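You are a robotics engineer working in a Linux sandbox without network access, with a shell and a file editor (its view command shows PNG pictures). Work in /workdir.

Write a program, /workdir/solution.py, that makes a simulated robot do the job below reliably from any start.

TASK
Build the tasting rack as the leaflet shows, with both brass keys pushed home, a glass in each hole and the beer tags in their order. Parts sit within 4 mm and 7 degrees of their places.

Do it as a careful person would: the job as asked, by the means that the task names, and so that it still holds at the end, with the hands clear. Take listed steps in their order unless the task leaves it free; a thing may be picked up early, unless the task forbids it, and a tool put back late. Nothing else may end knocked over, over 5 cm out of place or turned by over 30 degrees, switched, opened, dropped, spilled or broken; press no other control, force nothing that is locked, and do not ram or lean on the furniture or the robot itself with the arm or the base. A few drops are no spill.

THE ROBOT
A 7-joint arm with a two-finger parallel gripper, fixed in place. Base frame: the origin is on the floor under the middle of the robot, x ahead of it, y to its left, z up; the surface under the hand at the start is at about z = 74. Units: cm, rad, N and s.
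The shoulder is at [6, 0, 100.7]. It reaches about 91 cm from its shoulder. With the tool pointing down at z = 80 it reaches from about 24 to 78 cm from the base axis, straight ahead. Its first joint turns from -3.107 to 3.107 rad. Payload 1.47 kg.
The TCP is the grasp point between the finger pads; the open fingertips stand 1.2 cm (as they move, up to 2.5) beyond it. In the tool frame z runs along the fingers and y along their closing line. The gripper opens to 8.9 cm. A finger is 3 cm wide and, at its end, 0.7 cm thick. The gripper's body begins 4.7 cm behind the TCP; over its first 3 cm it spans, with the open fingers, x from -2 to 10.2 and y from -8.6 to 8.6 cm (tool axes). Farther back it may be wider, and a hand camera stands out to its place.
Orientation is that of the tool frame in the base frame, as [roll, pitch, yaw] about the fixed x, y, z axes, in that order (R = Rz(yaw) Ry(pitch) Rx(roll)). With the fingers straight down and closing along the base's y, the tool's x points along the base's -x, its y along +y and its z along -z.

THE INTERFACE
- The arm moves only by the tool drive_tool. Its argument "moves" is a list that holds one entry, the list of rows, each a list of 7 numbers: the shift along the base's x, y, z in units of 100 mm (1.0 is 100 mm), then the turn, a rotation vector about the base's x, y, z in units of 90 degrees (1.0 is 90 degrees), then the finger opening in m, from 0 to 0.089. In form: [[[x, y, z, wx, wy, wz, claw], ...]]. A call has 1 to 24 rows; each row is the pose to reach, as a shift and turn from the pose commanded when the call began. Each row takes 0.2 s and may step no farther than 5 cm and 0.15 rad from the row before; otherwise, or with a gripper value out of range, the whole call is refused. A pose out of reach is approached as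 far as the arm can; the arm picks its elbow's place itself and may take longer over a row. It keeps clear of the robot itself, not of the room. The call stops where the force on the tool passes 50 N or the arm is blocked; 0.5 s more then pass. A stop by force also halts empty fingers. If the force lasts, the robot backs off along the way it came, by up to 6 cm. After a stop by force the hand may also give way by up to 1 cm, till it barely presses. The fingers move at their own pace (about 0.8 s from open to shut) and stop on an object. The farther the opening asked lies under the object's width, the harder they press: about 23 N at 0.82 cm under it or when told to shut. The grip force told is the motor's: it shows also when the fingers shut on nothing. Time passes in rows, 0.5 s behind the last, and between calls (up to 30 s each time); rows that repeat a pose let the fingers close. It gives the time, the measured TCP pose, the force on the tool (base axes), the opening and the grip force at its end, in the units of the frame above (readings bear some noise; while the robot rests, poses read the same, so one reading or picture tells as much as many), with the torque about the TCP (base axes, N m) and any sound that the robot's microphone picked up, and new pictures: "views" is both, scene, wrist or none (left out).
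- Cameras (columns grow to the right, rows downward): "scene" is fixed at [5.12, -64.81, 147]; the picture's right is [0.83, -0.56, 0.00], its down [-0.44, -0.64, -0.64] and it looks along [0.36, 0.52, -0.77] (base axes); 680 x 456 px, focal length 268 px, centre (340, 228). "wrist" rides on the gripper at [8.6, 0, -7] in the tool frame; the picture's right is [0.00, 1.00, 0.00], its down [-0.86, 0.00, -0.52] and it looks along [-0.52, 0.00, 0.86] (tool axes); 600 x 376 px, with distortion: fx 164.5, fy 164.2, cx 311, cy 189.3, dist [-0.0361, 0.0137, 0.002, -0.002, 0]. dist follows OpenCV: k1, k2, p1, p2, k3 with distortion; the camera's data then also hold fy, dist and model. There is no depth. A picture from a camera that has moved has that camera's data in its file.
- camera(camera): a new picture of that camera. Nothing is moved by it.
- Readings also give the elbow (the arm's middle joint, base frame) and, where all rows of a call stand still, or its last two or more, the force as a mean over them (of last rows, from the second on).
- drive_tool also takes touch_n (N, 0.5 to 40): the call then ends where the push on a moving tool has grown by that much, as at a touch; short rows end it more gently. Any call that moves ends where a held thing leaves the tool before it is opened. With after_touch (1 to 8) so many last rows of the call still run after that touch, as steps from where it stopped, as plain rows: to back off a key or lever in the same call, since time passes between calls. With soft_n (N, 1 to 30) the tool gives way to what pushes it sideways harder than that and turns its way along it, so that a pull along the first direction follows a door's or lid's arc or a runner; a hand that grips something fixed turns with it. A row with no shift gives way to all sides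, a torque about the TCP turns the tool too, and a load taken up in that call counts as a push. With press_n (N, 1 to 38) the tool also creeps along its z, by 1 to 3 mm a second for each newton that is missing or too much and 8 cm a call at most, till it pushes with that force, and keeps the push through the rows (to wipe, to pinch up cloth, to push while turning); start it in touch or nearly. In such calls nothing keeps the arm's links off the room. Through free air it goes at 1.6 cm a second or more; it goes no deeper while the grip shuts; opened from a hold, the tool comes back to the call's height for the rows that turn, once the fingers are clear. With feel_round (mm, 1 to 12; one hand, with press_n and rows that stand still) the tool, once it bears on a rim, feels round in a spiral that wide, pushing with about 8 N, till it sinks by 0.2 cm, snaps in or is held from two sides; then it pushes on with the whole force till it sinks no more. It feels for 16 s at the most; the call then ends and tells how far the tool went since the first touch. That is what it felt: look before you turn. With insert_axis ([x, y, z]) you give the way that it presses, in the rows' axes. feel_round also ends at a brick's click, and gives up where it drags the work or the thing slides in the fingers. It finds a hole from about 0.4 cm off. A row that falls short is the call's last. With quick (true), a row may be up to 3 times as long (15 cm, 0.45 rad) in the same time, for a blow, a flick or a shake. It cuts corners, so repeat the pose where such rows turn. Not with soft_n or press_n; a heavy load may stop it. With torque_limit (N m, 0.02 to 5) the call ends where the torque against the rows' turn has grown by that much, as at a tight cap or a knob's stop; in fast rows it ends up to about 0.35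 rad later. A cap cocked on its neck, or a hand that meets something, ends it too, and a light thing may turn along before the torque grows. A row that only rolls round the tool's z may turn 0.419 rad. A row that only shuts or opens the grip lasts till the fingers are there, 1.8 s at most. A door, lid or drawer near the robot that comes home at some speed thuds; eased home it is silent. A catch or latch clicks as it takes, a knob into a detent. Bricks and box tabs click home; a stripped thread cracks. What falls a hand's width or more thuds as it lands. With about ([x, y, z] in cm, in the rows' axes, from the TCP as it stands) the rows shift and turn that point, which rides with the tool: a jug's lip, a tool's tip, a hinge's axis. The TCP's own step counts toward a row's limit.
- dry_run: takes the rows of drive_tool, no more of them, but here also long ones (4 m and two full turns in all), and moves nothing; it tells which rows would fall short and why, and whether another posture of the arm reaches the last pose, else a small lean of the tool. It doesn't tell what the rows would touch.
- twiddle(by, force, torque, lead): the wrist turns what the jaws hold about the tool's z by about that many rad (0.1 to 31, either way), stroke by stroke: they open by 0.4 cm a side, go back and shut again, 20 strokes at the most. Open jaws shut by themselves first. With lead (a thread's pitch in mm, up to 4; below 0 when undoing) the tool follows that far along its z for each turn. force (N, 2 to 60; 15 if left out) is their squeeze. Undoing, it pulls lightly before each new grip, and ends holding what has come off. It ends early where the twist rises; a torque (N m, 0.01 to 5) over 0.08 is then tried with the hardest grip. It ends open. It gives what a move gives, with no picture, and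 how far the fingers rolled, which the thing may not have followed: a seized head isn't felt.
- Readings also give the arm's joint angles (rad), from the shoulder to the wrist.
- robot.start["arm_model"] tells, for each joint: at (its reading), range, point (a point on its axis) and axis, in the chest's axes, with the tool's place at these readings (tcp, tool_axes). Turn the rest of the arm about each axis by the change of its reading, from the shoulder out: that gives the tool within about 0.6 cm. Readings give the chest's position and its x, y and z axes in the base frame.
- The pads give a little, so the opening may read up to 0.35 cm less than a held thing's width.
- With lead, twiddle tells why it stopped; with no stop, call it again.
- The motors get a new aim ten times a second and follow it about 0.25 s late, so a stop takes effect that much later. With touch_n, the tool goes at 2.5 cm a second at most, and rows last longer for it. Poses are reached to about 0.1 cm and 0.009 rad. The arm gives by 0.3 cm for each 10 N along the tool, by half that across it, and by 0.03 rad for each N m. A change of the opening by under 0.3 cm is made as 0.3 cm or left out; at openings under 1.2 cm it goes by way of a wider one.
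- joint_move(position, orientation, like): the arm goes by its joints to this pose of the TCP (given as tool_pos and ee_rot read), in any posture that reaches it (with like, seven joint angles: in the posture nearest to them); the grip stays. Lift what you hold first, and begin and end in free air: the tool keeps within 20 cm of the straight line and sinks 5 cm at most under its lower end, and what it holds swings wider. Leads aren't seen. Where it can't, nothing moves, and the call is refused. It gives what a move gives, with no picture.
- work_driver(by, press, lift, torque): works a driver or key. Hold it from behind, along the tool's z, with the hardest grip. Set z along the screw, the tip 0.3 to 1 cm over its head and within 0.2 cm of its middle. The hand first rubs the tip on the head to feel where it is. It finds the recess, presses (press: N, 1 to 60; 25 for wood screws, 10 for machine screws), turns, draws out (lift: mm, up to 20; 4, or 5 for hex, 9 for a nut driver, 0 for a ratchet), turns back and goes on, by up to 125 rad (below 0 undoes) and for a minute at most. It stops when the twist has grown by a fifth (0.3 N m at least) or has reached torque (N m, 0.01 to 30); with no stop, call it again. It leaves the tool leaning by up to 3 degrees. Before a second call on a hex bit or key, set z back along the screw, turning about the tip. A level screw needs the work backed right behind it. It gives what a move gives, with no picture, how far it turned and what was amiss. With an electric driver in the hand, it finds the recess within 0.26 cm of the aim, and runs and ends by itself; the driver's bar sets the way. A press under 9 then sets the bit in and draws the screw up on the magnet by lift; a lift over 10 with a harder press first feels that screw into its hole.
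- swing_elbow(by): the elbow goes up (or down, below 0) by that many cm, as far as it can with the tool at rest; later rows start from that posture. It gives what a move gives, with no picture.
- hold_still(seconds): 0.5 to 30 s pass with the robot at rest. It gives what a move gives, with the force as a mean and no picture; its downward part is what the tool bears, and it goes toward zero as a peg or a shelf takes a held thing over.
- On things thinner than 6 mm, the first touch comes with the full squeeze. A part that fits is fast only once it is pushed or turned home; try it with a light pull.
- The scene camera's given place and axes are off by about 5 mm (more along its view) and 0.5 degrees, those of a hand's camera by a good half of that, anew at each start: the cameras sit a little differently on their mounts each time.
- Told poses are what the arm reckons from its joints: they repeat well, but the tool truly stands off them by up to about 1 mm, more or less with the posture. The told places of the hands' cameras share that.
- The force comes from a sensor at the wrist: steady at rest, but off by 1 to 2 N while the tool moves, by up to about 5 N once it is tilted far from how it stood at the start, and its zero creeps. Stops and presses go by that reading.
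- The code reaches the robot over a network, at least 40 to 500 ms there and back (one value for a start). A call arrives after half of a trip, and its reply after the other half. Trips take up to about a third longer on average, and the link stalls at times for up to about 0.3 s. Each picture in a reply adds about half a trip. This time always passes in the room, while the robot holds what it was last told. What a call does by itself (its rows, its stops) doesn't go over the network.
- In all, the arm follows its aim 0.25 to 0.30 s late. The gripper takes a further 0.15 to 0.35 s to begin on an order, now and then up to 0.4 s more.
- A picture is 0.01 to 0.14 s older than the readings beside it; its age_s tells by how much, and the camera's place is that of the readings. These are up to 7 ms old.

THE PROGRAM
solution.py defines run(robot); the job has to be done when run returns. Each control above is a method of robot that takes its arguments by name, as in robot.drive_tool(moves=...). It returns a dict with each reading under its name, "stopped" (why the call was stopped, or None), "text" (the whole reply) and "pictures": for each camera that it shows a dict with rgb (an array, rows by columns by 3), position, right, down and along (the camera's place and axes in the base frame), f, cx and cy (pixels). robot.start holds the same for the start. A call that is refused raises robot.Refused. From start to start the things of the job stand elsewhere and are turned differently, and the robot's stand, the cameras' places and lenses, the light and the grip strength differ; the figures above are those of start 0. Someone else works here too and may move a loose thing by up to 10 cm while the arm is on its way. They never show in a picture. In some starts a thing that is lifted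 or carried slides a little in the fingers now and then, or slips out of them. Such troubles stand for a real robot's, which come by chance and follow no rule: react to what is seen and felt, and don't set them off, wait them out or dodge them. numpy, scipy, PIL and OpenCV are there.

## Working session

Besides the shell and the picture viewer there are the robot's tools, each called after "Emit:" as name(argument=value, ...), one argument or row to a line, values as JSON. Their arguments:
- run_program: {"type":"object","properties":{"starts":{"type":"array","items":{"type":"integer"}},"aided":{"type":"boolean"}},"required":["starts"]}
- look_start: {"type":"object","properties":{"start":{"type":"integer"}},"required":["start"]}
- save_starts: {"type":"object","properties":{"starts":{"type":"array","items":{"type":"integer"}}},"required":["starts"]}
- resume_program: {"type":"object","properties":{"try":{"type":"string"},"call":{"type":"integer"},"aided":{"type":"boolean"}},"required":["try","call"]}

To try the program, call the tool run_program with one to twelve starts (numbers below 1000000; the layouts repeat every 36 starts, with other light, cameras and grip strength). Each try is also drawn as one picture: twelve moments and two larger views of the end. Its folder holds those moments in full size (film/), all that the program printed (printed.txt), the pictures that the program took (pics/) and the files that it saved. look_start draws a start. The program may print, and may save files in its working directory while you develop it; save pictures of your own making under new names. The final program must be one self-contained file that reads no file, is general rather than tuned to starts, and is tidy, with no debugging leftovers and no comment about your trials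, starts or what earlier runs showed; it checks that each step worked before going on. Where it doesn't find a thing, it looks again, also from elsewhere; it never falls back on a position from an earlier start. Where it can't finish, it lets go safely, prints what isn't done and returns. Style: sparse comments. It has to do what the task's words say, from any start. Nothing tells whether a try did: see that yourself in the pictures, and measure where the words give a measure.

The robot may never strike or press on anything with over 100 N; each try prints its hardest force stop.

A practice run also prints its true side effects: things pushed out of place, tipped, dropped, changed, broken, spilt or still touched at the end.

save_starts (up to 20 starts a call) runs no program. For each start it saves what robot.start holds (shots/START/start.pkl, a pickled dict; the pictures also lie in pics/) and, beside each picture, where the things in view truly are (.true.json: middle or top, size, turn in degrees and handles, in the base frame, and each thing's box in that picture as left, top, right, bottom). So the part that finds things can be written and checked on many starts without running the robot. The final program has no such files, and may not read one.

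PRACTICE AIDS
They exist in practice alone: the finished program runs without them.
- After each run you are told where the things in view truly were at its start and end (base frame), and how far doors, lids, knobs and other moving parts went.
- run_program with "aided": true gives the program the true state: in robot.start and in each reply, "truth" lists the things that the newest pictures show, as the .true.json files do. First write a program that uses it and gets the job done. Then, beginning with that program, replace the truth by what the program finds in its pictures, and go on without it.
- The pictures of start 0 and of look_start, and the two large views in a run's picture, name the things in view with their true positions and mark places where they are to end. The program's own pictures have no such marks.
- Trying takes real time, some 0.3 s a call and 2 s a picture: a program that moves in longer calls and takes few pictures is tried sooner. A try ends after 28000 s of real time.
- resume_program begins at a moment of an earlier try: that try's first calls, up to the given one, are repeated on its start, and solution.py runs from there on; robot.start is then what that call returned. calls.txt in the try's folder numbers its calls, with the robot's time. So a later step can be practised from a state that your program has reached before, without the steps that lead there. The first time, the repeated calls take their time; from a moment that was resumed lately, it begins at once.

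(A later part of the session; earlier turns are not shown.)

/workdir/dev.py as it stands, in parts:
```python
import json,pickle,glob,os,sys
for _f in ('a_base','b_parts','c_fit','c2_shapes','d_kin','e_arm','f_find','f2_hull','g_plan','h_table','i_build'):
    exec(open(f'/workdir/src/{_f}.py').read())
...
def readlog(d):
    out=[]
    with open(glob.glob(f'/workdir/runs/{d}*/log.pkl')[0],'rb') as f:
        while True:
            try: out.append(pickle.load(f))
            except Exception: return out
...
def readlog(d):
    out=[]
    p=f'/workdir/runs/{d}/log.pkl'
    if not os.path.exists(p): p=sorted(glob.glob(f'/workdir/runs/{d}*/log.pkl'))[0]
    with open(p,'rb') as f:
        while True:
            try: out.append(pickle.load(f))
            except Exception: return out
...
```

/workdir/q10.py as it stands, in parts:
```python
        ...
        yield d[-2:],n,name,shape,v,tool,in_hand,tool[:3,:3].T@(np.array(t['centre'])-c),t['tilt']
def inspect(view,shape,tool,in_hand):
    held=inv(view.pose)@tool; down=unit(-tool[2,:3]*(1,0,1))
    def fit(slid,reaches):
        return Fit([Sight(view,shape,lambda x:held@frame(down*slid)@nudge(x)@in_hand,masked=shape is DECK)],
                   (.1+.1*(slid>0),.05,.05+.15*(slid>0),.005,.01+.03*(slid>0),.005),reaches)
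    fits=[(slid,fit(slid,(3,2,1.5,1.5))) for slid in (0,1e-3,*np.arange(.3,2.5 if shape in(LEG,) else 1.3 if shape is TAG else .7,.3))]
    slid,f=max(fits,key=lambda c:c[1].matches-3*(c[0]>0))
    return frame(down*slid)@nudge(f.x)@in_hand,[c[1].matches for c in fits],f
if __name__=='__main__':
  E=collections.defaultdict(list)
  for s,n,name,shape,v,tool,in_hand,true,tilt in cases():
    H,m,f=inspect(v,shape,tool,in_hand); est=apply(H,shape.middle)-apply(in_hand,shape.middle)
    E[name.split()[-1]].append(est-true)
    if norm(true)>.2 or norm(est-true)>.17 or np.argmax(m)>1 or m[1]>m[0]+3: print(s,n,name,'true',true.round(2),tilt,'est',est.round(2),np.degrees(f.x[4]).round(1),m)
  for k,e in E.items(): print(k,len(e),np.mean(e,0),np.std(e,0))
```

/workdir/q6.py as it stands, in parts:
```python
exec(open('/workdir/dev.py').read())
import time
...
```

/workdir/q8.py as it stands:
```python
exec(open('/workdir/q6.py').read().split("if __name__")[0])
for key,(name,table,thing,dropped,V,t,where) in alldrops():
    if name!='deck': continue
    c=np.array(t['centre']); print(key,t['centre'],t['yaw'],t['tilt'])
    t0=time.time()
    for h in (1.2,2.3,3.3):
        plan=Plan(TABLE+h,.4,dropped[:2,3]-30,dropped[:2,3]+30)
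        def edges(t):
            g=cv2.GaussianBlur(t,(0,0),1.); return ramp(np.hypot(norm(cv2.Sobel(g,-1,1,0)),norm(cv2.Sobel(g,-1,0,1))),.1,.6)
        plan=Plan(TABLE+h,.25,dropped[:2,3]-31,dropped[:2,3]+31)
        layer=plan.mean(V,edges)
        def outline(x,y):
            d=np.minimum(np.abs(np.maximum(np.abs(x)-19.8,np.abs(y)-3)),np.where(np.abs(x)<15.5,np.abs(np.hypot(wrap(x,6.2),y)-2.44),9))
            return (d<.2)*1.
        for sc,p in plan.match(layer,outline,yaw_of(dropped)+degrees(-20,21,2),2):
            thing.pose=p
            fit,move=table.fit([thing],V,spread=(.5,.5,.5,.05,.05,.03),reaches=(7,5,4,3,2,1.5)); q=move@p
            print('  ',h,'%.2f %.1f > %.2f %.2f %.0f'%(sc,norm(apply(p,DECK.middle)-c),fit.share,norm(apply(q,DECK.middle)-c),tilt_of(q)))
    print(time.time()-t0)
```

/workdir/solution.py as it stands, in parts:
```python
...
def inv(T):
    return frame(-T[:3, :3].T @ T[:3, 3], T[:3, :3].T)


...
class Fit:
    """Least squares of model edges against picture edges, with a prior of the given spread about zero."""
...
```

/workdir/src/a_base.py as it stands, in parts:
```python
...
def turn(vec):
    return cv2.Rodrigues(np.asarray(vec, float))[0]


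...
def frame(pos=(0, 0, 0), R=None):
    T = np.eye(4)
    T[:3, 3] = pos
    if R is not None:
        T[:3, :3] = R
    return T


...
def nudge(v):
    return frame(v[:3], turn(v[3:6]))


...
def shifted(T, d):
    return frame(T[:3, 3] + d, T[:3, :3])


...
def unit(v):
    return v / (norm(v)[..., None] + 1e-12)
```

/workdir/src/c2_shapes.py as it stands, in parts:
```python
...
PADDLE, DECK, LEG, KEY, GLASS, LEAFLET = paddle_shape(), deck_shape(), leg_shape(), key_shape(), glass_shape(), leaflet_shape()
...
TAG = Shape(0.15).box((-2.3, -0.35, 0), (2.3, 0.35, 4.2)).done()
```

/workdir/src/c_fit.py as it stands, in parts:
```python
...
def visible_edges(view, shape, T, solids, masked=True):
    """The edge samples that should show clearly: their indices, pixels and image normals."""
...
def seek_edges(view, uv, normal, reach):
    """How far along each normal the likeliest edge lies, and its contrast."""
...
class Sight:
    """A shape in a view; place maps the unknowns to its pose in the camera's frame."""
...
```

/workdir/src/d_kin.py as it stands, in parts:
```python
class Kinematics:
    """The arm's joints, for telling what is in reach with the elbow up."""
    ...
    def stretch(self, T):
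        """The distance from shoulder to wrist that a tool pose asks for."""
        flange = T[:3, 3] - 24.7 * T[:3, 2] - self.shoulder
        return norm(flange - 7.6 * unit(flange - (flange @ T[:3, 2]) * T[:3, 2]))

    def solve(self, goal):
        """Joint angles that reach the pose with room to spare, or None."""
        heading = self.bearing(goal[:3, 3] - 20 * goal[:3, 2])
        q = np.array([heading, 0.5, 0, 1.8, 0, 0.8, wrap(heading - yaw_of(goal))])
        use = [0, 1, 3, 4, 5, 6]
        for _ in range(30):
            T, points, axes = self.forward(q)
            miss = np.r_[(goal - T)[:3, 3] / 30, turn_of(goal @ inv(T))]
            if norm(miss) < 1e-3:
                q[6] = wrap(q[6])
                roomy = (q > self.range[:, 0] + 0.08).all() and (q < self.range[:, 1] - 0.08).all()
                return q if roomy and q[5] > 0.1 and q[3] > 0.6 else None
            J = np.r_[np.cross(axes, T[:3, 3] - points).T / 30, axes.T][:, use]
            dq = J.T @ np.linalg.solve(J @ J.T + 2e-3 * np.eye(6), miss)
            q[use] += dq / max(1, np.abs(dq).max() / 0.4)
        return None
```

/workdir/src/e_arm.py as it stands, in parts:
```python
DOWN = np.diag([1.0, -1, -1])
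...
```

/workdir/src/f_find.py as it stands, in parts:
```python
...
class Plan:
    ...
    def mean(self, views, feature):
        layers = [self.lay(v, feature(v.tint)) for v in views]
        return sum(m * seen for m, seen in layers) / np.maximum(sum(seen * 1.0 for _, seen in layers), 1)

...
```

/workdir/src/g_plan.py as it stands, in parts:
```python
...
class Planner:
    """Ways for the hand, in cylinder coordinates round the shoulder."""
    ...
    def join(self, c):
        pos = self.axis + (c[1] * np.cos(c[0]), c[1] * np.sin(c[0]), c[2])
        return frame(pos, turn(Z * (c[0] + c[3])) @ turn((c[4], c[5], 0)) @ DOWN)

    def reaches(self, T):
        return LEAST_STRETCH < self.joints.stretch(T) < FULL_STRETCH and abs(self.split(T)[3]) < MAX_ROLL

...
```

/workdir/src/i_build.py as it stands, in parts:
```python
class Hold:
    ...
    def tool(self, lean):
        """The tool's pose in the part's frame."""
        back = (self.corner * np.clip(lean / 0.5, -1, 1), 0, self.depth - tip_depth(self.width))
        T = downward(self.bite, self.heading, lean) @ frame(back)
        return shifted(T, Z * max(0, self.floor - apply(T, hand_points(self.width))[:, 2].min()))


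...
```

View /workdir/v/a.png

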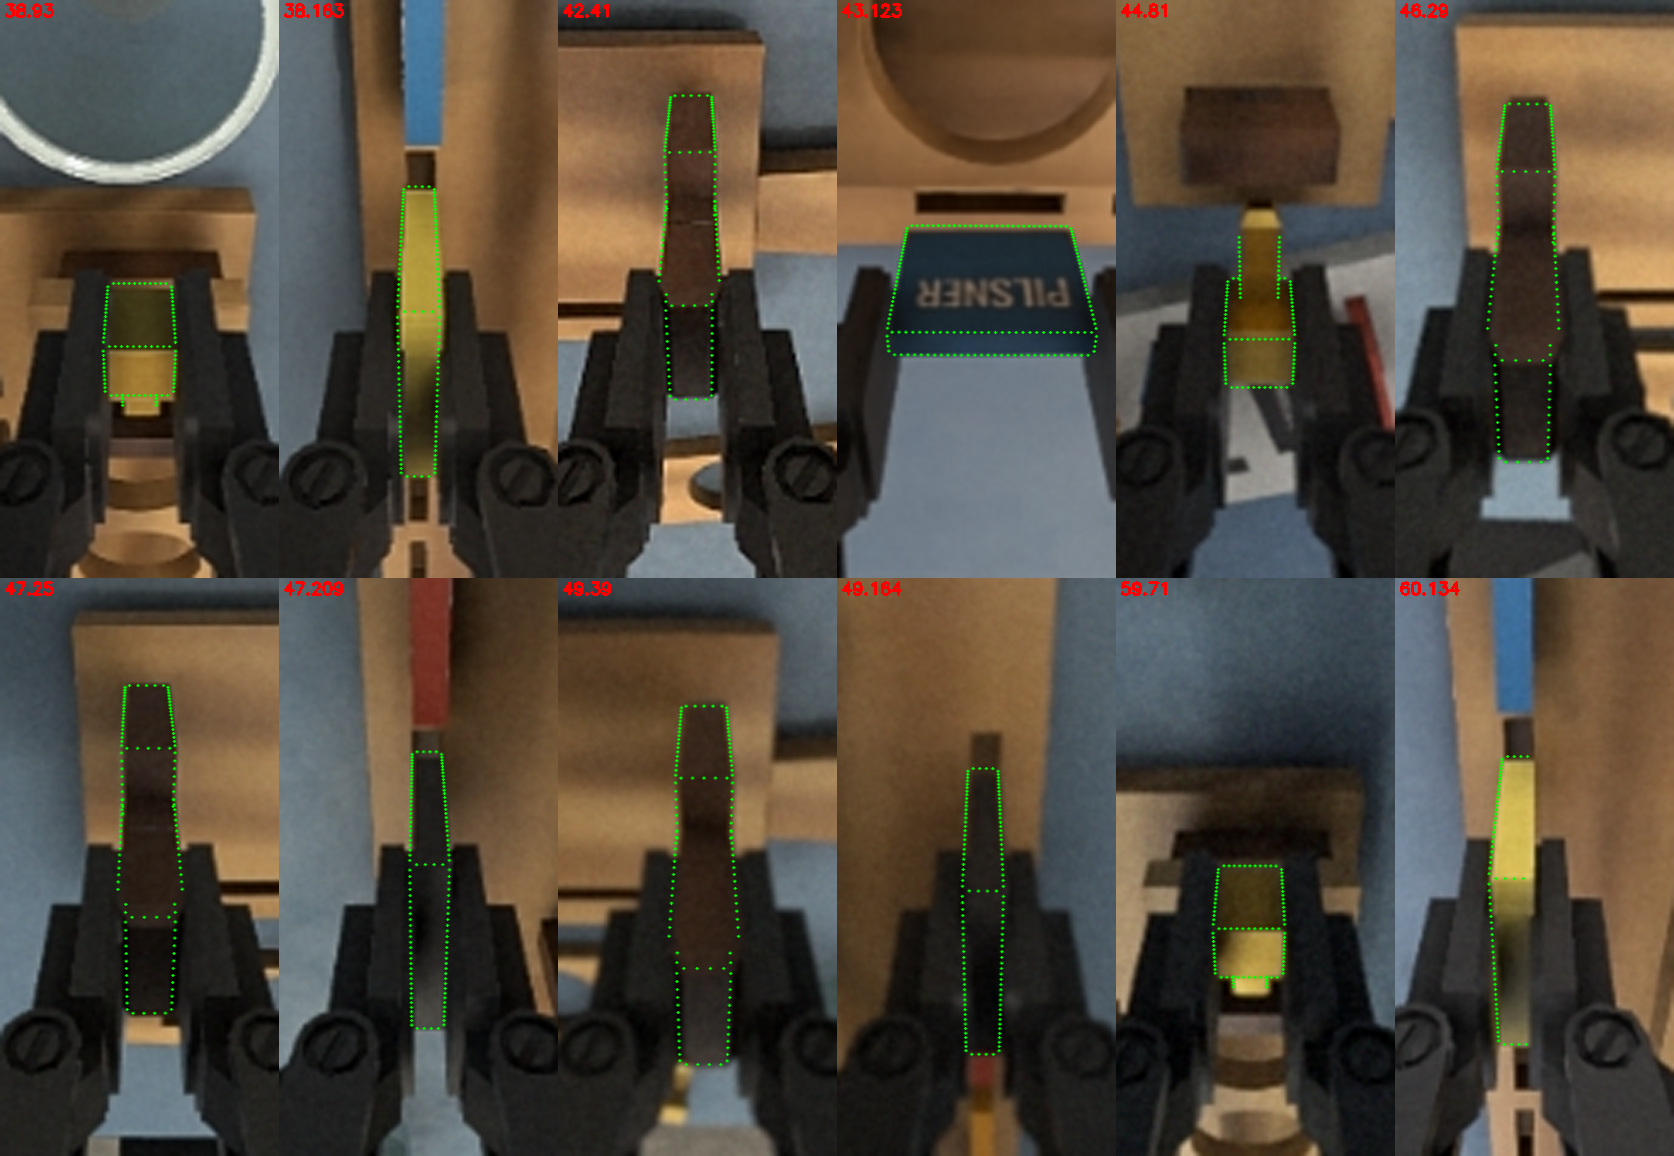

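```bash
cd /workdir && python3 - <<'E'
s=open('q10.py').read()
a=s.index('def inspect'); b=s.index("if __name__")
s=s[:a]+'''def inspect(view,shape,tool,in_hand):
    held=inv(view.pose)@tool; down=unit(-tool[2,:3]*(1,0,1))
    across=np.abs(shape.T@in_hand[1,:3])>.9
    def agreement(slid):
        idx,uv,normal=visible_edges(view,shape,held@shifted(in_hand,down*slid),[],shape is DECK)
        keep=across[idx]
        offset,contrast=seek_edges(view,uv[keep],normal[keep],2)
        return (np.sqrt(np.minimum(contrast,6))*np.exp(-.5*(offset/1.2)**2)).mean()*(1.2 if slid==0 else 1)
    slides=np.arange(0,2.6 if shape is LEG else 1.6 if shape is TAG else .9 if shape is KEY else .05,.1)
    m=[agreement(s) for s in slides]; slid=slides[np.argmax(m)]; start=shifted(in_hand,down*slid)
    k=1+(slid>0)
    f=Fit([Sight(view,shape,lambda x:held@nudge(x)@start,masked=shape is DECK)],(.1,.05,.05*k,.005,.01*k,.005),(3,2,1.5,1.5))
    return nudge(f.x)@start,np.array(m),f
'''+s[b:]
s=s.replace("or np.argmax(m)>1 or m[1]>m[0]+3","or np.argmax(m)>0").replace(",m)\n",",m.round(1)[::1])\n")
open('q10.py','w').write(s)
E
OMP_NUM_THREADS=1 python3 q10.py
```

```text
38 30 leg true [0.03 0.08 0.01] 1 est [0.01 0.04 0.41] 0.0 [1.3 1.  0.8 1.  1.4 1.3 0.9 0.8 0.7 0.6 0.5 0.5 0.6 0.6 0.6 0.5 0.6 0.6 0.6 0.7 0.9 0.9 0.6 0.6 0.6 0.7]
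38 46 leg true [-0.03 -0.01 -0.04] 0 est [-0.02  0.05  0.4 ] -0.1 [1.1 0.9 1.  1.1 1.1 0.9 0.8 0.7 0.6 0.5 0.5 0.5 0.5 0.5 0.5 0.5 0.6 0.6 0.6 0.5 0.7 0.7 0.5 0.5 0.4 0.5]
39 25 leg true [ 0.01  0.01 -0.08] 0 est [ 0.03 -0.    0.52] 0.3 [0.9 0.5 0.6 0.7 0.8 1.  1.  1.  0.9 0.8 0.7 0.6 0.5 0.5 0.5 0.5 0.5 0.5 0.5 0.6 0.8 0.8 0.7 0.6 0.6 0.6]
42 28 leg true [ 0.05 -0.15 -0.11] 1 est [-0.03  0.02 -0.  ] 0.0 [1.2 1.  0.8 1.  1.2 1.  0.9 0.9 0.7 0.6 0.6 0.7 0.6 0.7 0.7 0.6 0.8 0.8 0.8 0.7 0.9 0.9 0.7 0.7 0.7 0.7]
42 41 leg true [ 0.13 -0.15  2.03] 0 est [0.06 0.02 2.06] 0.7 [1.3 1.  0.7 0.8 0.9 0.8 1.1 1.  0.7 0.6 0.8 0.9 0.8 0.7 0.7 0.7 0.6 0.5 0.6 1.  1.6 1.7 1.3 1.1 1.1 1. ]
44 81 key true [-0.1   0.1   0.18] 4 est [0.03 0.01 0.02] 0.1 [1.7 1.4 1.4 1.2 0.7 0.5 0.6 0.6 0.7]
47 25 leg true [-0.01  0.03  1.05] 1 est [-0.04  0.04  0.99] -0.2 [0.7 0.5 0.5 0.8 0.9 0.6 0.4 1.  1.2 1.3 1.3 1.1 1.  1.2 1.2 0.9 0.7 0.6 0.6 0.5 0.7 0.7 0.7 0.6 0.6 0.6]
47 155 pilsner tag true [-0.07  0.03  0.06] 0 est [0.   0.02 0.8 ] 0.9 [1.4 0.5 0.5 0.6 0.5 0.6 1.  1.4 1.5 1.4 1.1 1.  0.8 0.8 1.2 1.2]
47 209 stout tag true [ 0.07 -0.01  0.53] 0 est [-0.01  0.02  0.49] 0.1 [1.  1.  1.  0.9 1.4 1.4 0.8 0.4 0.6 0.6 0.7 0.6 0.6 0.7 0.9 1.1]
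48 25 leg true [-0.   -0.02 -0.02] 1 est [0.01 0.02 0.39] 0.1 [0.9 0.7 0.9 1.  1.1 1.1 1.  0.9 0.7 0.5 0.5 0.6 0.6 0.7 0.7 0.6 0.6 0.7 0.7 0.9 0.9 0.7 0.6 0.5 0.5 0.7]
48 128 pilsner tag true [-0.02  0.02  0.05] 0 est [-0.04  0.03  0.61] 0.5 [1.2 0.6 0.5 0.6 0.9 1.4 1.7 1.6 1.2 0.9 0.7 0.8 0.9 1.1 1.1 1.3]
51 26 leg true [0.12 0.08 0.04] 0 est [-0.08  0.03 -0.01] -0.0 [1.3 1.  0.8 0.9 0.9 1.  0.9 0.8 0.6 0.5 0.5 0.4 0.4 0.5 0.5 0.5 0.6 0.6 0.5 0.6 0.5 0.5 0.7 0.8 0.7 0.6]
51 39 leg true [ 0.08 -0.01 -0.02] 0 est [-0.1   0.   -0.01] -0.2 [1.1 0.8 0.8 0.9 0.8 0.8 0.7 0.5 0.5 0.4 0.5 0.5 0.4 0.4 0.4 0.5 0.5 0.4 0.4 0.4 0.4 0.4 0.5 0.6 0.5 0.4]
59 39 leg true [ 0.04 -0.13  0.03] 0 est [-0.04  0.02 -0.01] -0.1 [1.3 0.8 0.9 0.9 1.  1.  1.  0.8 0.8 0.7 0.6 0.5 0.7 0.7 0.7 0.7 0.7 0.7 0.6 0.6 0.7 0.7 0.7 0.6 0.6 0.7]
59 71 key true [0.12 0.02 0.06] 0 est [-0.05  0.   -0.01] 0.0 [1.8 0.9 1.1 1.1 1.  0.6 0.7 0.6 0.6]
leg 24 [-0.041  0.048  0.089] [0.067 0.062 0.176]
deck 10 [-0.017  0.008  0.006] [0.046 0.049 0.032]
key 16 [-0.023 -0.004 -0.016] [0.081 0.051 0.071]
tag 35 [-0.021  0.028  0.029] [0.063 0.047 0.164]
```

```bash
cd /workdir
python3 - <<'E'
exec(open('/workdir/dev.py').read().replace("for _f in","for _f in"))
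src=open('/workdir/src/d_kin.py').read().replace("return q if roomy and q[5] > 0.1 and q[3] > 0.6 else None","return q")
exec(src)
st=readlog('013_start0')[0][3]; K=Kinematics(st); P=Planner(K); print(K.range.T)
for r in (36,45,55,65):
  for lean in (.75,1.0):
    row=[]
    for d in (0,45,90,135,180):
        sw=turn(Z*np.radians(d))@(-Y*lean)
        out=[]
        for cam in (0,np.pi):
            h=np.radians(d)+cam
            T=frame((6+r,0,77),turn(sw)@turn(Z*h)@DOWN); q=K.solve(T)
            out.append(q)
        q=out[0]
        row.append('%3d:%s st%2.0f %s'%(d,'ok' if P.reaches(T) or P.reaches(frame((6+r,0,77),turn(sw)@DOWN)) else '--',K.stretch(T),'none' if q is None else '%.1f %.1f %.1f'%tuple(q[3:6])))
    print(r,lean,' | '.join(row))
E
```

```text
[[-3.054 -2.025 -3.054 -0.052 -3.054 -1.658 -3.054]
 [ 3.054  2.059  3.054  3.159  3.054  3.107  3.054]]
36 0.75   0:ok st17 3.0 0.0 -1.1 |  45:ok st21 2.7 1.7 0.6 |  90:ok st33 2.4 0.9 1.0 | 135:ok st43 2.1 0.4 1.3 | 180:ok st47 1.9 0.0 1.4
36 1.0   0:ok st20 2.9 0.0 -1.6 |  45:ok st21 2.7 1.8 0.9 |  90:ok st36 2.3 0.9 1.2 | 135:ok st48 1.9 0.4 1.5 | 180:ok st53 1.6 0.0 1.7
45 0.75   0:ok st25 2.8 0.0 -0.8 |  45:ok st29 2.5 1.7 0.6 |  90:ok st41 2.1 0.9 1.0 | 135:ok st52 1.7 0.4 1.4 | 180:ok st56 1.4 0.0 1.6
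45 1.0   0:ok st26 2.7 0.0 -1.3 |  45:ok st29 2.5 1.8 0.9 |  90:ok st43 2.0 1.0 1.3 | 135:ok st57 1.4 0.5 1.7 | 180:ok st62 1.0 0.0 2.0
55 0.75   0:ok st34 2.4 0.0 -0.6 |  45:ok st38 2.1 1.6 0.6 |  90:ok st50 1.7 0.8 1.1 | 135:ok st62 1.0 0.4 1.7 | 180:-- st66 none
55 1.0   0:ok st34 2.4 0.0 -1.0 |  45:ok st38 2.2 1.8 0.8 |  90:ok st52 1.6 1.0 1.3 | 135:-- st66 none | 180:-- st72 none
65 0.75   0:ok st44 2.1 0.0 -0.4 |  45:ok st48 1.8 1.4 0.6 |  90:ok st60 1.2 0.8 1.3 | 135:-- st72 none | 180:-- st76 none
65 1.0   0:ok st43 2.1 0.0 -0.8 |  45:ok st47 1.8 1.7 0.8 |  90:ok st62 1.0 0.9 1.5 | 135:-- st76 none | 180:-- st82 none
```

```bash
cd /workdir && cat build.sh && wc -l src/* && cat src/a_base.py src/b_parts.py
```

```text
#!/bin/bash
cd /workdir
SRC="src/a_base.py src/b_parts.py src/c_fit.py src/c2_shapes.py src/d_kin.py src/e_arm.py src/f_find.py src/f2_hull.py src/g_plan.py src/h_table.py src/i_build.py"
if [ "$1" = final ]; then cat $SRC | grep -v -E '^\s*log\(' > solution.py
else cat $SRC devlog.py $1 > solution.py; fi
python3 -c "import solution" && wc -l solution.py
   65 src/a_base.py
   20 src/b_parts.py
   56 src/c2_shapes.py
  218 src/c_fit.py
   49 src/d_kin.py
   95 src/e_arm.py
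   69 src/f2_hull.py
  237 src/f_find.py
   98 src/g_plan.py
  130 src/h_table.py
  487 src/i_build.py
 1524 total
"""Builds the tasting rack: legs, deck, brass keys, beer tags, glasses. Units: cm, rad, N."""
import collections
import functools
import itertools

import cv2
import numpy as np
from scipy import ndimage
from scipy.optimize import linear_sum_assignment
from scipy.spatial import cKDTree
from scipy.spatial.transform import Rotation

X, Y, Z = np.eye(3)


def turn(vec):
    return cv2.Rodrigues(np.asarray(vec, float))[0]


def turn_of(R):
    return Rotation.from_matrix(R[:3, :3]).as_rotvec()


def frame(pos=(0, 0, 0), R=None):
    T = np.eye(4)
    T[:3, 3] = pos
    if R is not None:
        T[:3, :3] = R
    return T


def flat(x, y, z, yaw):
    return frame((x, y, z), turn(Z * yaw))


def nudge(v):
    return frame(v[:3], turn(v[3:6]))


def inv(T):
    return frame(-T[:3, :3].T @ T[:3, 3], T[:3, :3].T)


def apply(T, P):
    return np.asarray(P, float) @ T[:3, :3].T + T[:3, 3]


def shifted(T, d):
    return frame(T[:3, 3] + d, T[:3, :3])


def yaw_of(T):
    return np.arctan2(T[1, 0], T[0, 0])


def wrap(a, period=2 * np.pi):
    return (a + period / 2) % period - period / 2


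def norm(v):
    return np.sqrt(np.square(v).sum(-1))


def unit(v):
    return v / (norm(v)[..., None] + 1e-12)

PIXEL_SHIFT = 0.0
MOUNT = frame((8.62, 0, -6.97), np.array([[0, -0.8554, -0.5179], [1, 0, 0], [0, -0.5179, 0.8554]]))


def tip_depth(width):
    """How far the fingertips stand beyond the TCP; they swing on 5.5 cm links."""
    return np.sqrt(5.5 ** 2 - (width / 2 - 0.9) ** 2) - 3.0


def hand_outline(width):
    """Convex pieces of the hand, in the tool frame, that cover it in the wrist picture."""
    tip, half = tip_depth(width), width / 2
    pieces = [[(x, y, z) for x in (-3.6, 3.6) for y in (-6.2, 6.2) for z in (-4.4, -7.5)]]
    for s in (-1, 1):
        knuckle = [(x, s * (half + y), tip - 4.4) for x in (-1.9, 1.9) for y in (-0.3, 2.6)]
        pieces.append(knuckle + [(x, s * (half + y), tip + z) for x, z in ((-1.9, -1), (1.9, -1), (-1.3, .35), (1.3, .35))
                                 for y in (-0.3, 1.1)])
        pieces.append(knuckle + [(x, s * y, -7.2) for x in (-1.9, 1.9) for y in (3, half + 5)])
    return [np.array(p, float) for p in pieces]
```

```bash
cd /workdir && cat src/c_fit.py src/c2_shapes.py
```

```text
def skin(lo, hi, step):
    """Points on the faces of a box."""
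    grid = np.stack(np.meshgrid(*[np.linspace(a, b, int((b - a) / step) + 2) for a, b in zip(lo, hi)]), -1).reshape(-1, 3)
    return grid[(np.isclose(grid, lo) | np.isclose(grid, hi)).any(1)]


def glass_radius(height):
    return 1.95 + 0.65 * height / 9.5


class Shape:
    """A part as sampled edges, each with its two faces, and as boxes that hide what is behind."""

    def __init__(self, step):
        self.step, self.rows, self.boxes, self.round = step, [], [], False

    def edge(self, a, b, n1, n2, w1, w2, rim=0.12):
        a, b = np.array(a, float), np.array(b, float)
        length = norm(b - a)
        rim = min(rim, length / 3)
        count = max(2, int(length / self.step))
        for s in np.linspace(rim, length - rim, count):
            self.rows.append([*(a + (b - a) * s / length), *unit(b - a), *n1, *n2, w1, w2])
        return self

    def box(self, lo, hi, skip=(), solid=True):
        """skip names the faces whose edges are left out, such as 'z-'."""
        ends = np.array([lo, hi], float)
        size = ends[1] - ends[0]
        for k, i, j in ((0, 1, 2), (1, 0, 2), (2, 0, 1)):
            for si, sj in itertools.product((0, 1), repeat=2):
                if "xyz"[i] + "-+"[si] in skip or "xyz"[j] + "-+"[sj] in skip:
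                    continue
                a, b = ends.copy()
                a[i] = b[i] = ends[si, i]
                a[j] = b[j] = ends[sj, j]
                self.edge(a, b, np.eye(3)[i] * (2 * si - 1), np.eye(3)[j] * (2 * sj - 1), size[j], size[i])
        if solid:
            self.boxes.append(ends)
        return self

    def slot(self, x, y, z, dx, dy):
        for s in (-1, 1):
            self.edge((x - dx / 2, y + s * dy / 2, z), (x + dx / 2, y + s * dy / 2, z), Z, Z, 9, 9)
            self.edge((x + s * dx / 2, y - dy / 2, z), (x + s * dx / 2, y + dy / 2, z), Z, Z, 9, 9)
        return self

    def ring(self, x, y, z, r):
        for a in np.linspace(0, 2 * np.pi, int(2 * np.pi * r / self.step), endpoint=False):
            c, s = np.cos(a), np.sin(a)
            self.rows.append([x + r * c, y + r * s, z, -s, c, 0, *Z, *Z, 9, 9])
        return self

    def done(self):
        self.P, self.T, self.N1, self.N2, self.W = np.split(np.array(self.rows), [3, 6, 9, 12], axis=1)
        self.skin = self.surface(1.5)
        self.middle, self.size = (self.skin.min(0) + self.skin.max(0)) / 2, norm(np.ptp(self.skin, axis=0))
        return self

    def surface(self, step, inset=0.0):
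        points = np.vstack([skin(lo + inset, hi - inset, step) for lo, hi in self.boxes])
        if self.round:
            points[:, :2] = unit(points[:, :2]) * (glass_radius(points[:, 2:]) - inset)
        return points


def hidden(P, solids):
    """Which points lie behind one of the (pose, box) solids; all in the camera's frame."""
    out = np.zeros(len(P), bool)
    for T, (lo, hi) in solids:
        back = inv(T)
        eye = back[:3, 3]
        d = apply(back, P) - eye
        d[np.abs(d) < 1e-9] = 1e-9
        a, b = (lo - eye) / d, (hi - eye) / d
        enter, leave = np.minimum(a, b).max(1), np.maximum(a, b).min(1)
        out |= (enter < np.minimum(leave, 1)) & (leave > 0)
    return out


def solids_of(shape, T, grow=0.0):
    return [(T, box + np.array([[-grow], [grow]])) for box in shape.boxes]


class View:
    """One picture. told is the camera's pose as the robot gives it."""

    def __init__(self, pic, width=None):
        self.rgb = np.asarray(pic["rgb"], np.float32)
        self.told = frame(pic["position"], Rotation.from_matrix(
            np.array([pic["right"], pic["down"], pic["along"]]).T).as_matrix())
        self.pose = self.told
        self.f = np.array([pic["f"], pic.get("fy", pic["f"])])
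        self.c = np.array([pic["cx"], pic["cy"]]) + PIXEL_SHIFT
        self.dist = np.array(pic.get("dist", np.zeros(5)), float)
        self.free = np.ones(self.rgb.shape[:2], np.uint8)
        self.on_hand = width is not None
        if self.on_hand:
            self.mask_hand(width)

    def pixels(self, P):
        z = np.maximum(P[:, 2], 0.05)
        x, y = np.clip(P[:, 0] / z, -3, 3), np.clip(P[:, 1] / z, -3, 3)
        k1, k2, p1, p2, k3 = self.dist
        r2 = x * x + y * y
        g = 1 + r2 * (k1 + r2 * (k2 + r2 * k3))
        return self.c + self.f * np.stack([x * g + 2 * p1 * x * y + p2 * (r2 + 2 * x * x),
                                           y * g + p1 * (r2 + 2 * y * y) + 2 * p2 * x * y], -1)

    def rays(self, uv):
        K = np.array([[self.f[0], 0, self.c[0]], [0, self.f[1], self.c[1]], [0, 0, 1]])
        xy = cv2.undistortPointsIter(np.asarray(uv, float).reshape(-1, 1, 2), K, self.dist, None, None, (3, 30, 1e-8))
        return unit(np.c_[xy.reshape(-1, 2), np.ones(len(xy))])

    def mask_hand(self, width):
        for corners in hand_outline(width):
            uv = self.pixels(apply(inv(MOUNT), corners))
            cv2.fillConvexPoly(self.free, cv2.convexHull(np.round(uv).astype(np.int32)), 0)

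    def shows(self, uv, margin=3):
        h, w = self.free.shape
        u, v = np.round(uv).astype(int).T
        inside = (u >= margin) & (u < w - margin) & (v >= margin) & (v < h - margin)
        return inside & (self.free[np.clip(v, 0, h - 1), np.clip(u, 0, w - 1)] > 0)

    def sample(self, uv, image=None):
        uv = uv.astype(np.float32)
        return cv2.remap(self.rgb if image is None else image.astype(np.float32), uv[..., 0], uv[..., 1],
                         cv2.INTER_CUBIC if image is None else cv2.INTER_LINEAR, borderMode=cv2.BORDER_REPLICATE)

    def at(self, points, image):
        """The image's values at points of the room, and which of the points are in view."""
        P = apply(inv(self.pose), points.reshape(-1, 3))
        uv, shape = self.pixels(P), points.shape[:-1]
        seen = self.shows(uv) & (P[:, 2] > 0.42 * norm(P))
        return self.sample(uv.reshape(-1, shape[-1], 2), image).reshape(shape + image.shape[2:]), seen.reshape(shape)


def visible_edges(view, shape, T, solids, masked=True):
    """The edge samples that should show clearly: their indices, pixels and image normals."""
    P, R = apply(T, shape.P), T[:3, :3]
    sight = unit(P)
    facing = np.stack([-(sight * (n @ R.T)).sum(1) for n in (shape.N1, shape.N2)], 1)
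    breadth = facing * shape.W * view.f[0] / norm(P)[:, None]
    sliver = (breadth > 0.4) & (breadth < 2.5)
    uv = view.pixels(P)
    along = view.pixels(P + 0.01 * shape.T @ R.T) - uv
    ok = (breadth.max(1) > 2.5) & ~sliver.any(1) & (sight[:, 2] > 0.42)
    ok &= norm(along) > 0.002 * view.f[0] / norm(P)
    ok &= view.shows(uv) if masked else (uv > 3).all(1) & (uv < np.array(view.free.shape[::-1]) - 4).all(1)
    idx = np.flatnonzero(ok)
    idx = idx[~hidden(P[idx], solids_of(shape, T, -0.03) + solids)]
    along = unit(along[idx])
    return idx, uv[idx], np.c_[-along[:, 1], along[:, 0]]


def seek_edges(view, uv, normal, reach):
    """How far along each normal the likeliest edge lies, and its contrast."""
    s = np.arange(-reach - 1.5, reach + 1.51, 0.25)
    side = np.c_[normal[:, 1], -normal[:, 0]]
    line = uv[:, None] + s[None, :, None] * normal[:, None]
    profile = sum(view.sample(line + k * side[:, None]) for k in (-1, 0, 1)) / 3
    level = profile.mean(2)
    slope = norm(profile[:, 6:] - profile[:, :-6]) / np.sqrt(40 + level.mean(1, keepdims=True))
    s = s[3:-3]
    peak = (slope[:, 1:-1] >= slope[:, :-2]) & (slope[:, 1:-1] > slope[:, 2:])
    score = peak * np.sqrt(slope[:, 1:-1]) * np.exp(-0.5 * (s[1:-1] / (0.8 * reach + 0.5)) ** 2)
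    k, rows = score.argmax(1) + 1, np.arange(len(uv))
    a, b, c = (slope[rows, k + d] for d in (-1, 0, 1))
    offset = s[k] + 0.125 * (a - c) / np.minimum(a - 2 * b + c, -1e-6)
    return offset, b * (score.max(1) > 0)


class Sight:
    """A shape in a view; place maps the unknowns to its pose in the camera's frame."""

    def __init__(self, view, shape, place, solids=(), masked=True):
        self.view, self.shape, self.place, self.solids, self.masked = view, shape, place, list(solids), masked


class Fit:
    """Least squares of model edges against picture edges, with a prior of the given spread about zero."""

    def __init__(self, sights, spread, reaches=(5, 3, 2, 1.5, 1.5), x=None):
        self.sights, self.spread = sights, np.array(spread, float)
        self.x = np.zeros(len(spread)) if x is None else np.array(x, float)
        for reach in reaches:
            self.step(reach)

    def step(self, reach):
        J, r, w, self.detail = [np.zeros((0, len(self.x)))], [[]], [[]], []
        for s in self.sights:
            T = s.place(self.x)
            idx, uv, normal = visible_edges(s.view, s.shape, T, s.solids, s.masked)
            if not len(idx):
                continue
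            offset, contrast = seek_edges(s.view, uv, normal, reach)
            jac = np.zeros((len(idx), len(self.x)))
            for k, d in enumerate(np.eye(len(self.x)) * 1e-4):
                moved = s.place(self.x + d)
                if not np.array_equal(moved, T):
                    jac[:, k] = ((s.view.pixels(apply(moved, s.shape.P[idx])) - uv) * normal).sum(1) / 1e-4
            J.append(jac)
            r.append(offset)
            w.append(np.clip((contrast - 0.5) / 2.0, 0, 1))
            self.detail.append((s, idx, uv, normal, offset, w[-1]))
        J, r, w = np.vstack(J), np.concatenate(r), np.concatenate(w)
        prior, dx = 1 / self.spread ** 2, np.zeros(len(self.x))
        for scale in np.geomspace(reach, max(0.35, reach / 5), 6):
            weight = w / (1 + ((r - J @ dx) / scale) ** 2) ** 2
            self.information = (J.T * weight) @ J + np.diag(prior)
            dx = np.linalg.solve(self.information, (J.T * weight) @ r - prior * self.x)
        self.x = self.x + dx
        self.matches = int(((np.abs(r - J @ dx) < 0.7) & (w > 0.1)).sum())
        self.share = self.matches / max(len(r), 1)
        self.error = np.sqrt(np.diag(np.linalg.inv(self.information)))


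def paddle_shape():
    s = Shape(0.6).box((-19.6, -6, -2.1), (19.6, 6, 0), skip=["z-"])
    s.boxes.append(np.array([(19.6, -1.9, -2.1), (26.2, 1.9, 0)]))
    s.step = 0.25
    for x in (-LEG_X, LEG_X):
        s.slot(x, ROW_Y, 0, 1.3, 3.7)
    for x in PLACES_X:
        s.slot(x, TAG_Y, 0, 4.7, 0.8)
    return s.done()


def deck_shape():
    s = Shape(0.6).box((-19.8, -3, -1.2), (19.8, 3, 0), skip=["z-"])
    s.step = 0.25
    for x in (-LEG_X, LEG_X):
        s.slot(x, 0, 0, 1.34, 3.1)
    s.step = 0.5
    for x in PLACES_X:
        s.ring(x, 0, 0, 2.44)
    return s.done()


def leg_shape():
    s = Shape(0.2).box((-0.6, -2.8, 0), (0.6, 2.8, 3.8))
    s.box((-0.6, -1.5, 3.8), (0.6, 1.5, 7.1), skip=["z-", "z+"])
    s.box((-0.45, -1.35, 7.1), (0.45, 1.35, 7.55), skip=["z-"])
    s.box((-0.6, -1.8, -1.05), (0.6, 1.8, 0), skip=["z+"])
    return s.done()


def key_shape():
    s = Shape(0.12).box((0.35, -0.7, 0), (1.75, 0.7, 1.9))
    s.box((-1.45, -0.4, 0), (0.35, 0.4, 0.8), skip=["x-", "x+"])
    s.boxes[-1][0, 0] = -1.75
    return s.done()


def glass_shape():
    s = Shape(0.4).ring(0, 0, GLASS_HEIGHT, 2.5)
    s.boxes, s.round = [np.array([(-2.6, -2.6, 0), (2.6, 2.6, GLASS_HEIGHT)])], True
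    return s.done()


def leaflet_shape():
    s = Shape(1.0).box((-21, 0, 0), (21, 26, 0.01), skip=["z-", "y+"])
    s.boxes = [np.array([(-21, 0, -0.6), (21, 31, 0)])]
    return s.done()


LEG_X, ROW_Y, TAG_Y, PLACES_X = 17.4, 2.0, -4.4, 6.2 * np.arange(-2, 3)
GLASS_HEIGHT, LEAFLET_LEAN = 9.5, frame((0, 0, 0.25), turn(X * np.pi / 3))
PADDLE, DECK, LEG, KEY, GLASS, LEAFLET = paddle_shape(), deck_shape(), leg_shape(), key_shape(), glass_shape(), leaflet_shape()
BLOCK = Shape(0.6).box((-7, -10, -1.6), (7, 10, 0), skip=["z-"]).done()
TAG = Shape(0.15).box((-2.3, -0.35, 0), (2.3, 0.35, 4.2)).done()
```

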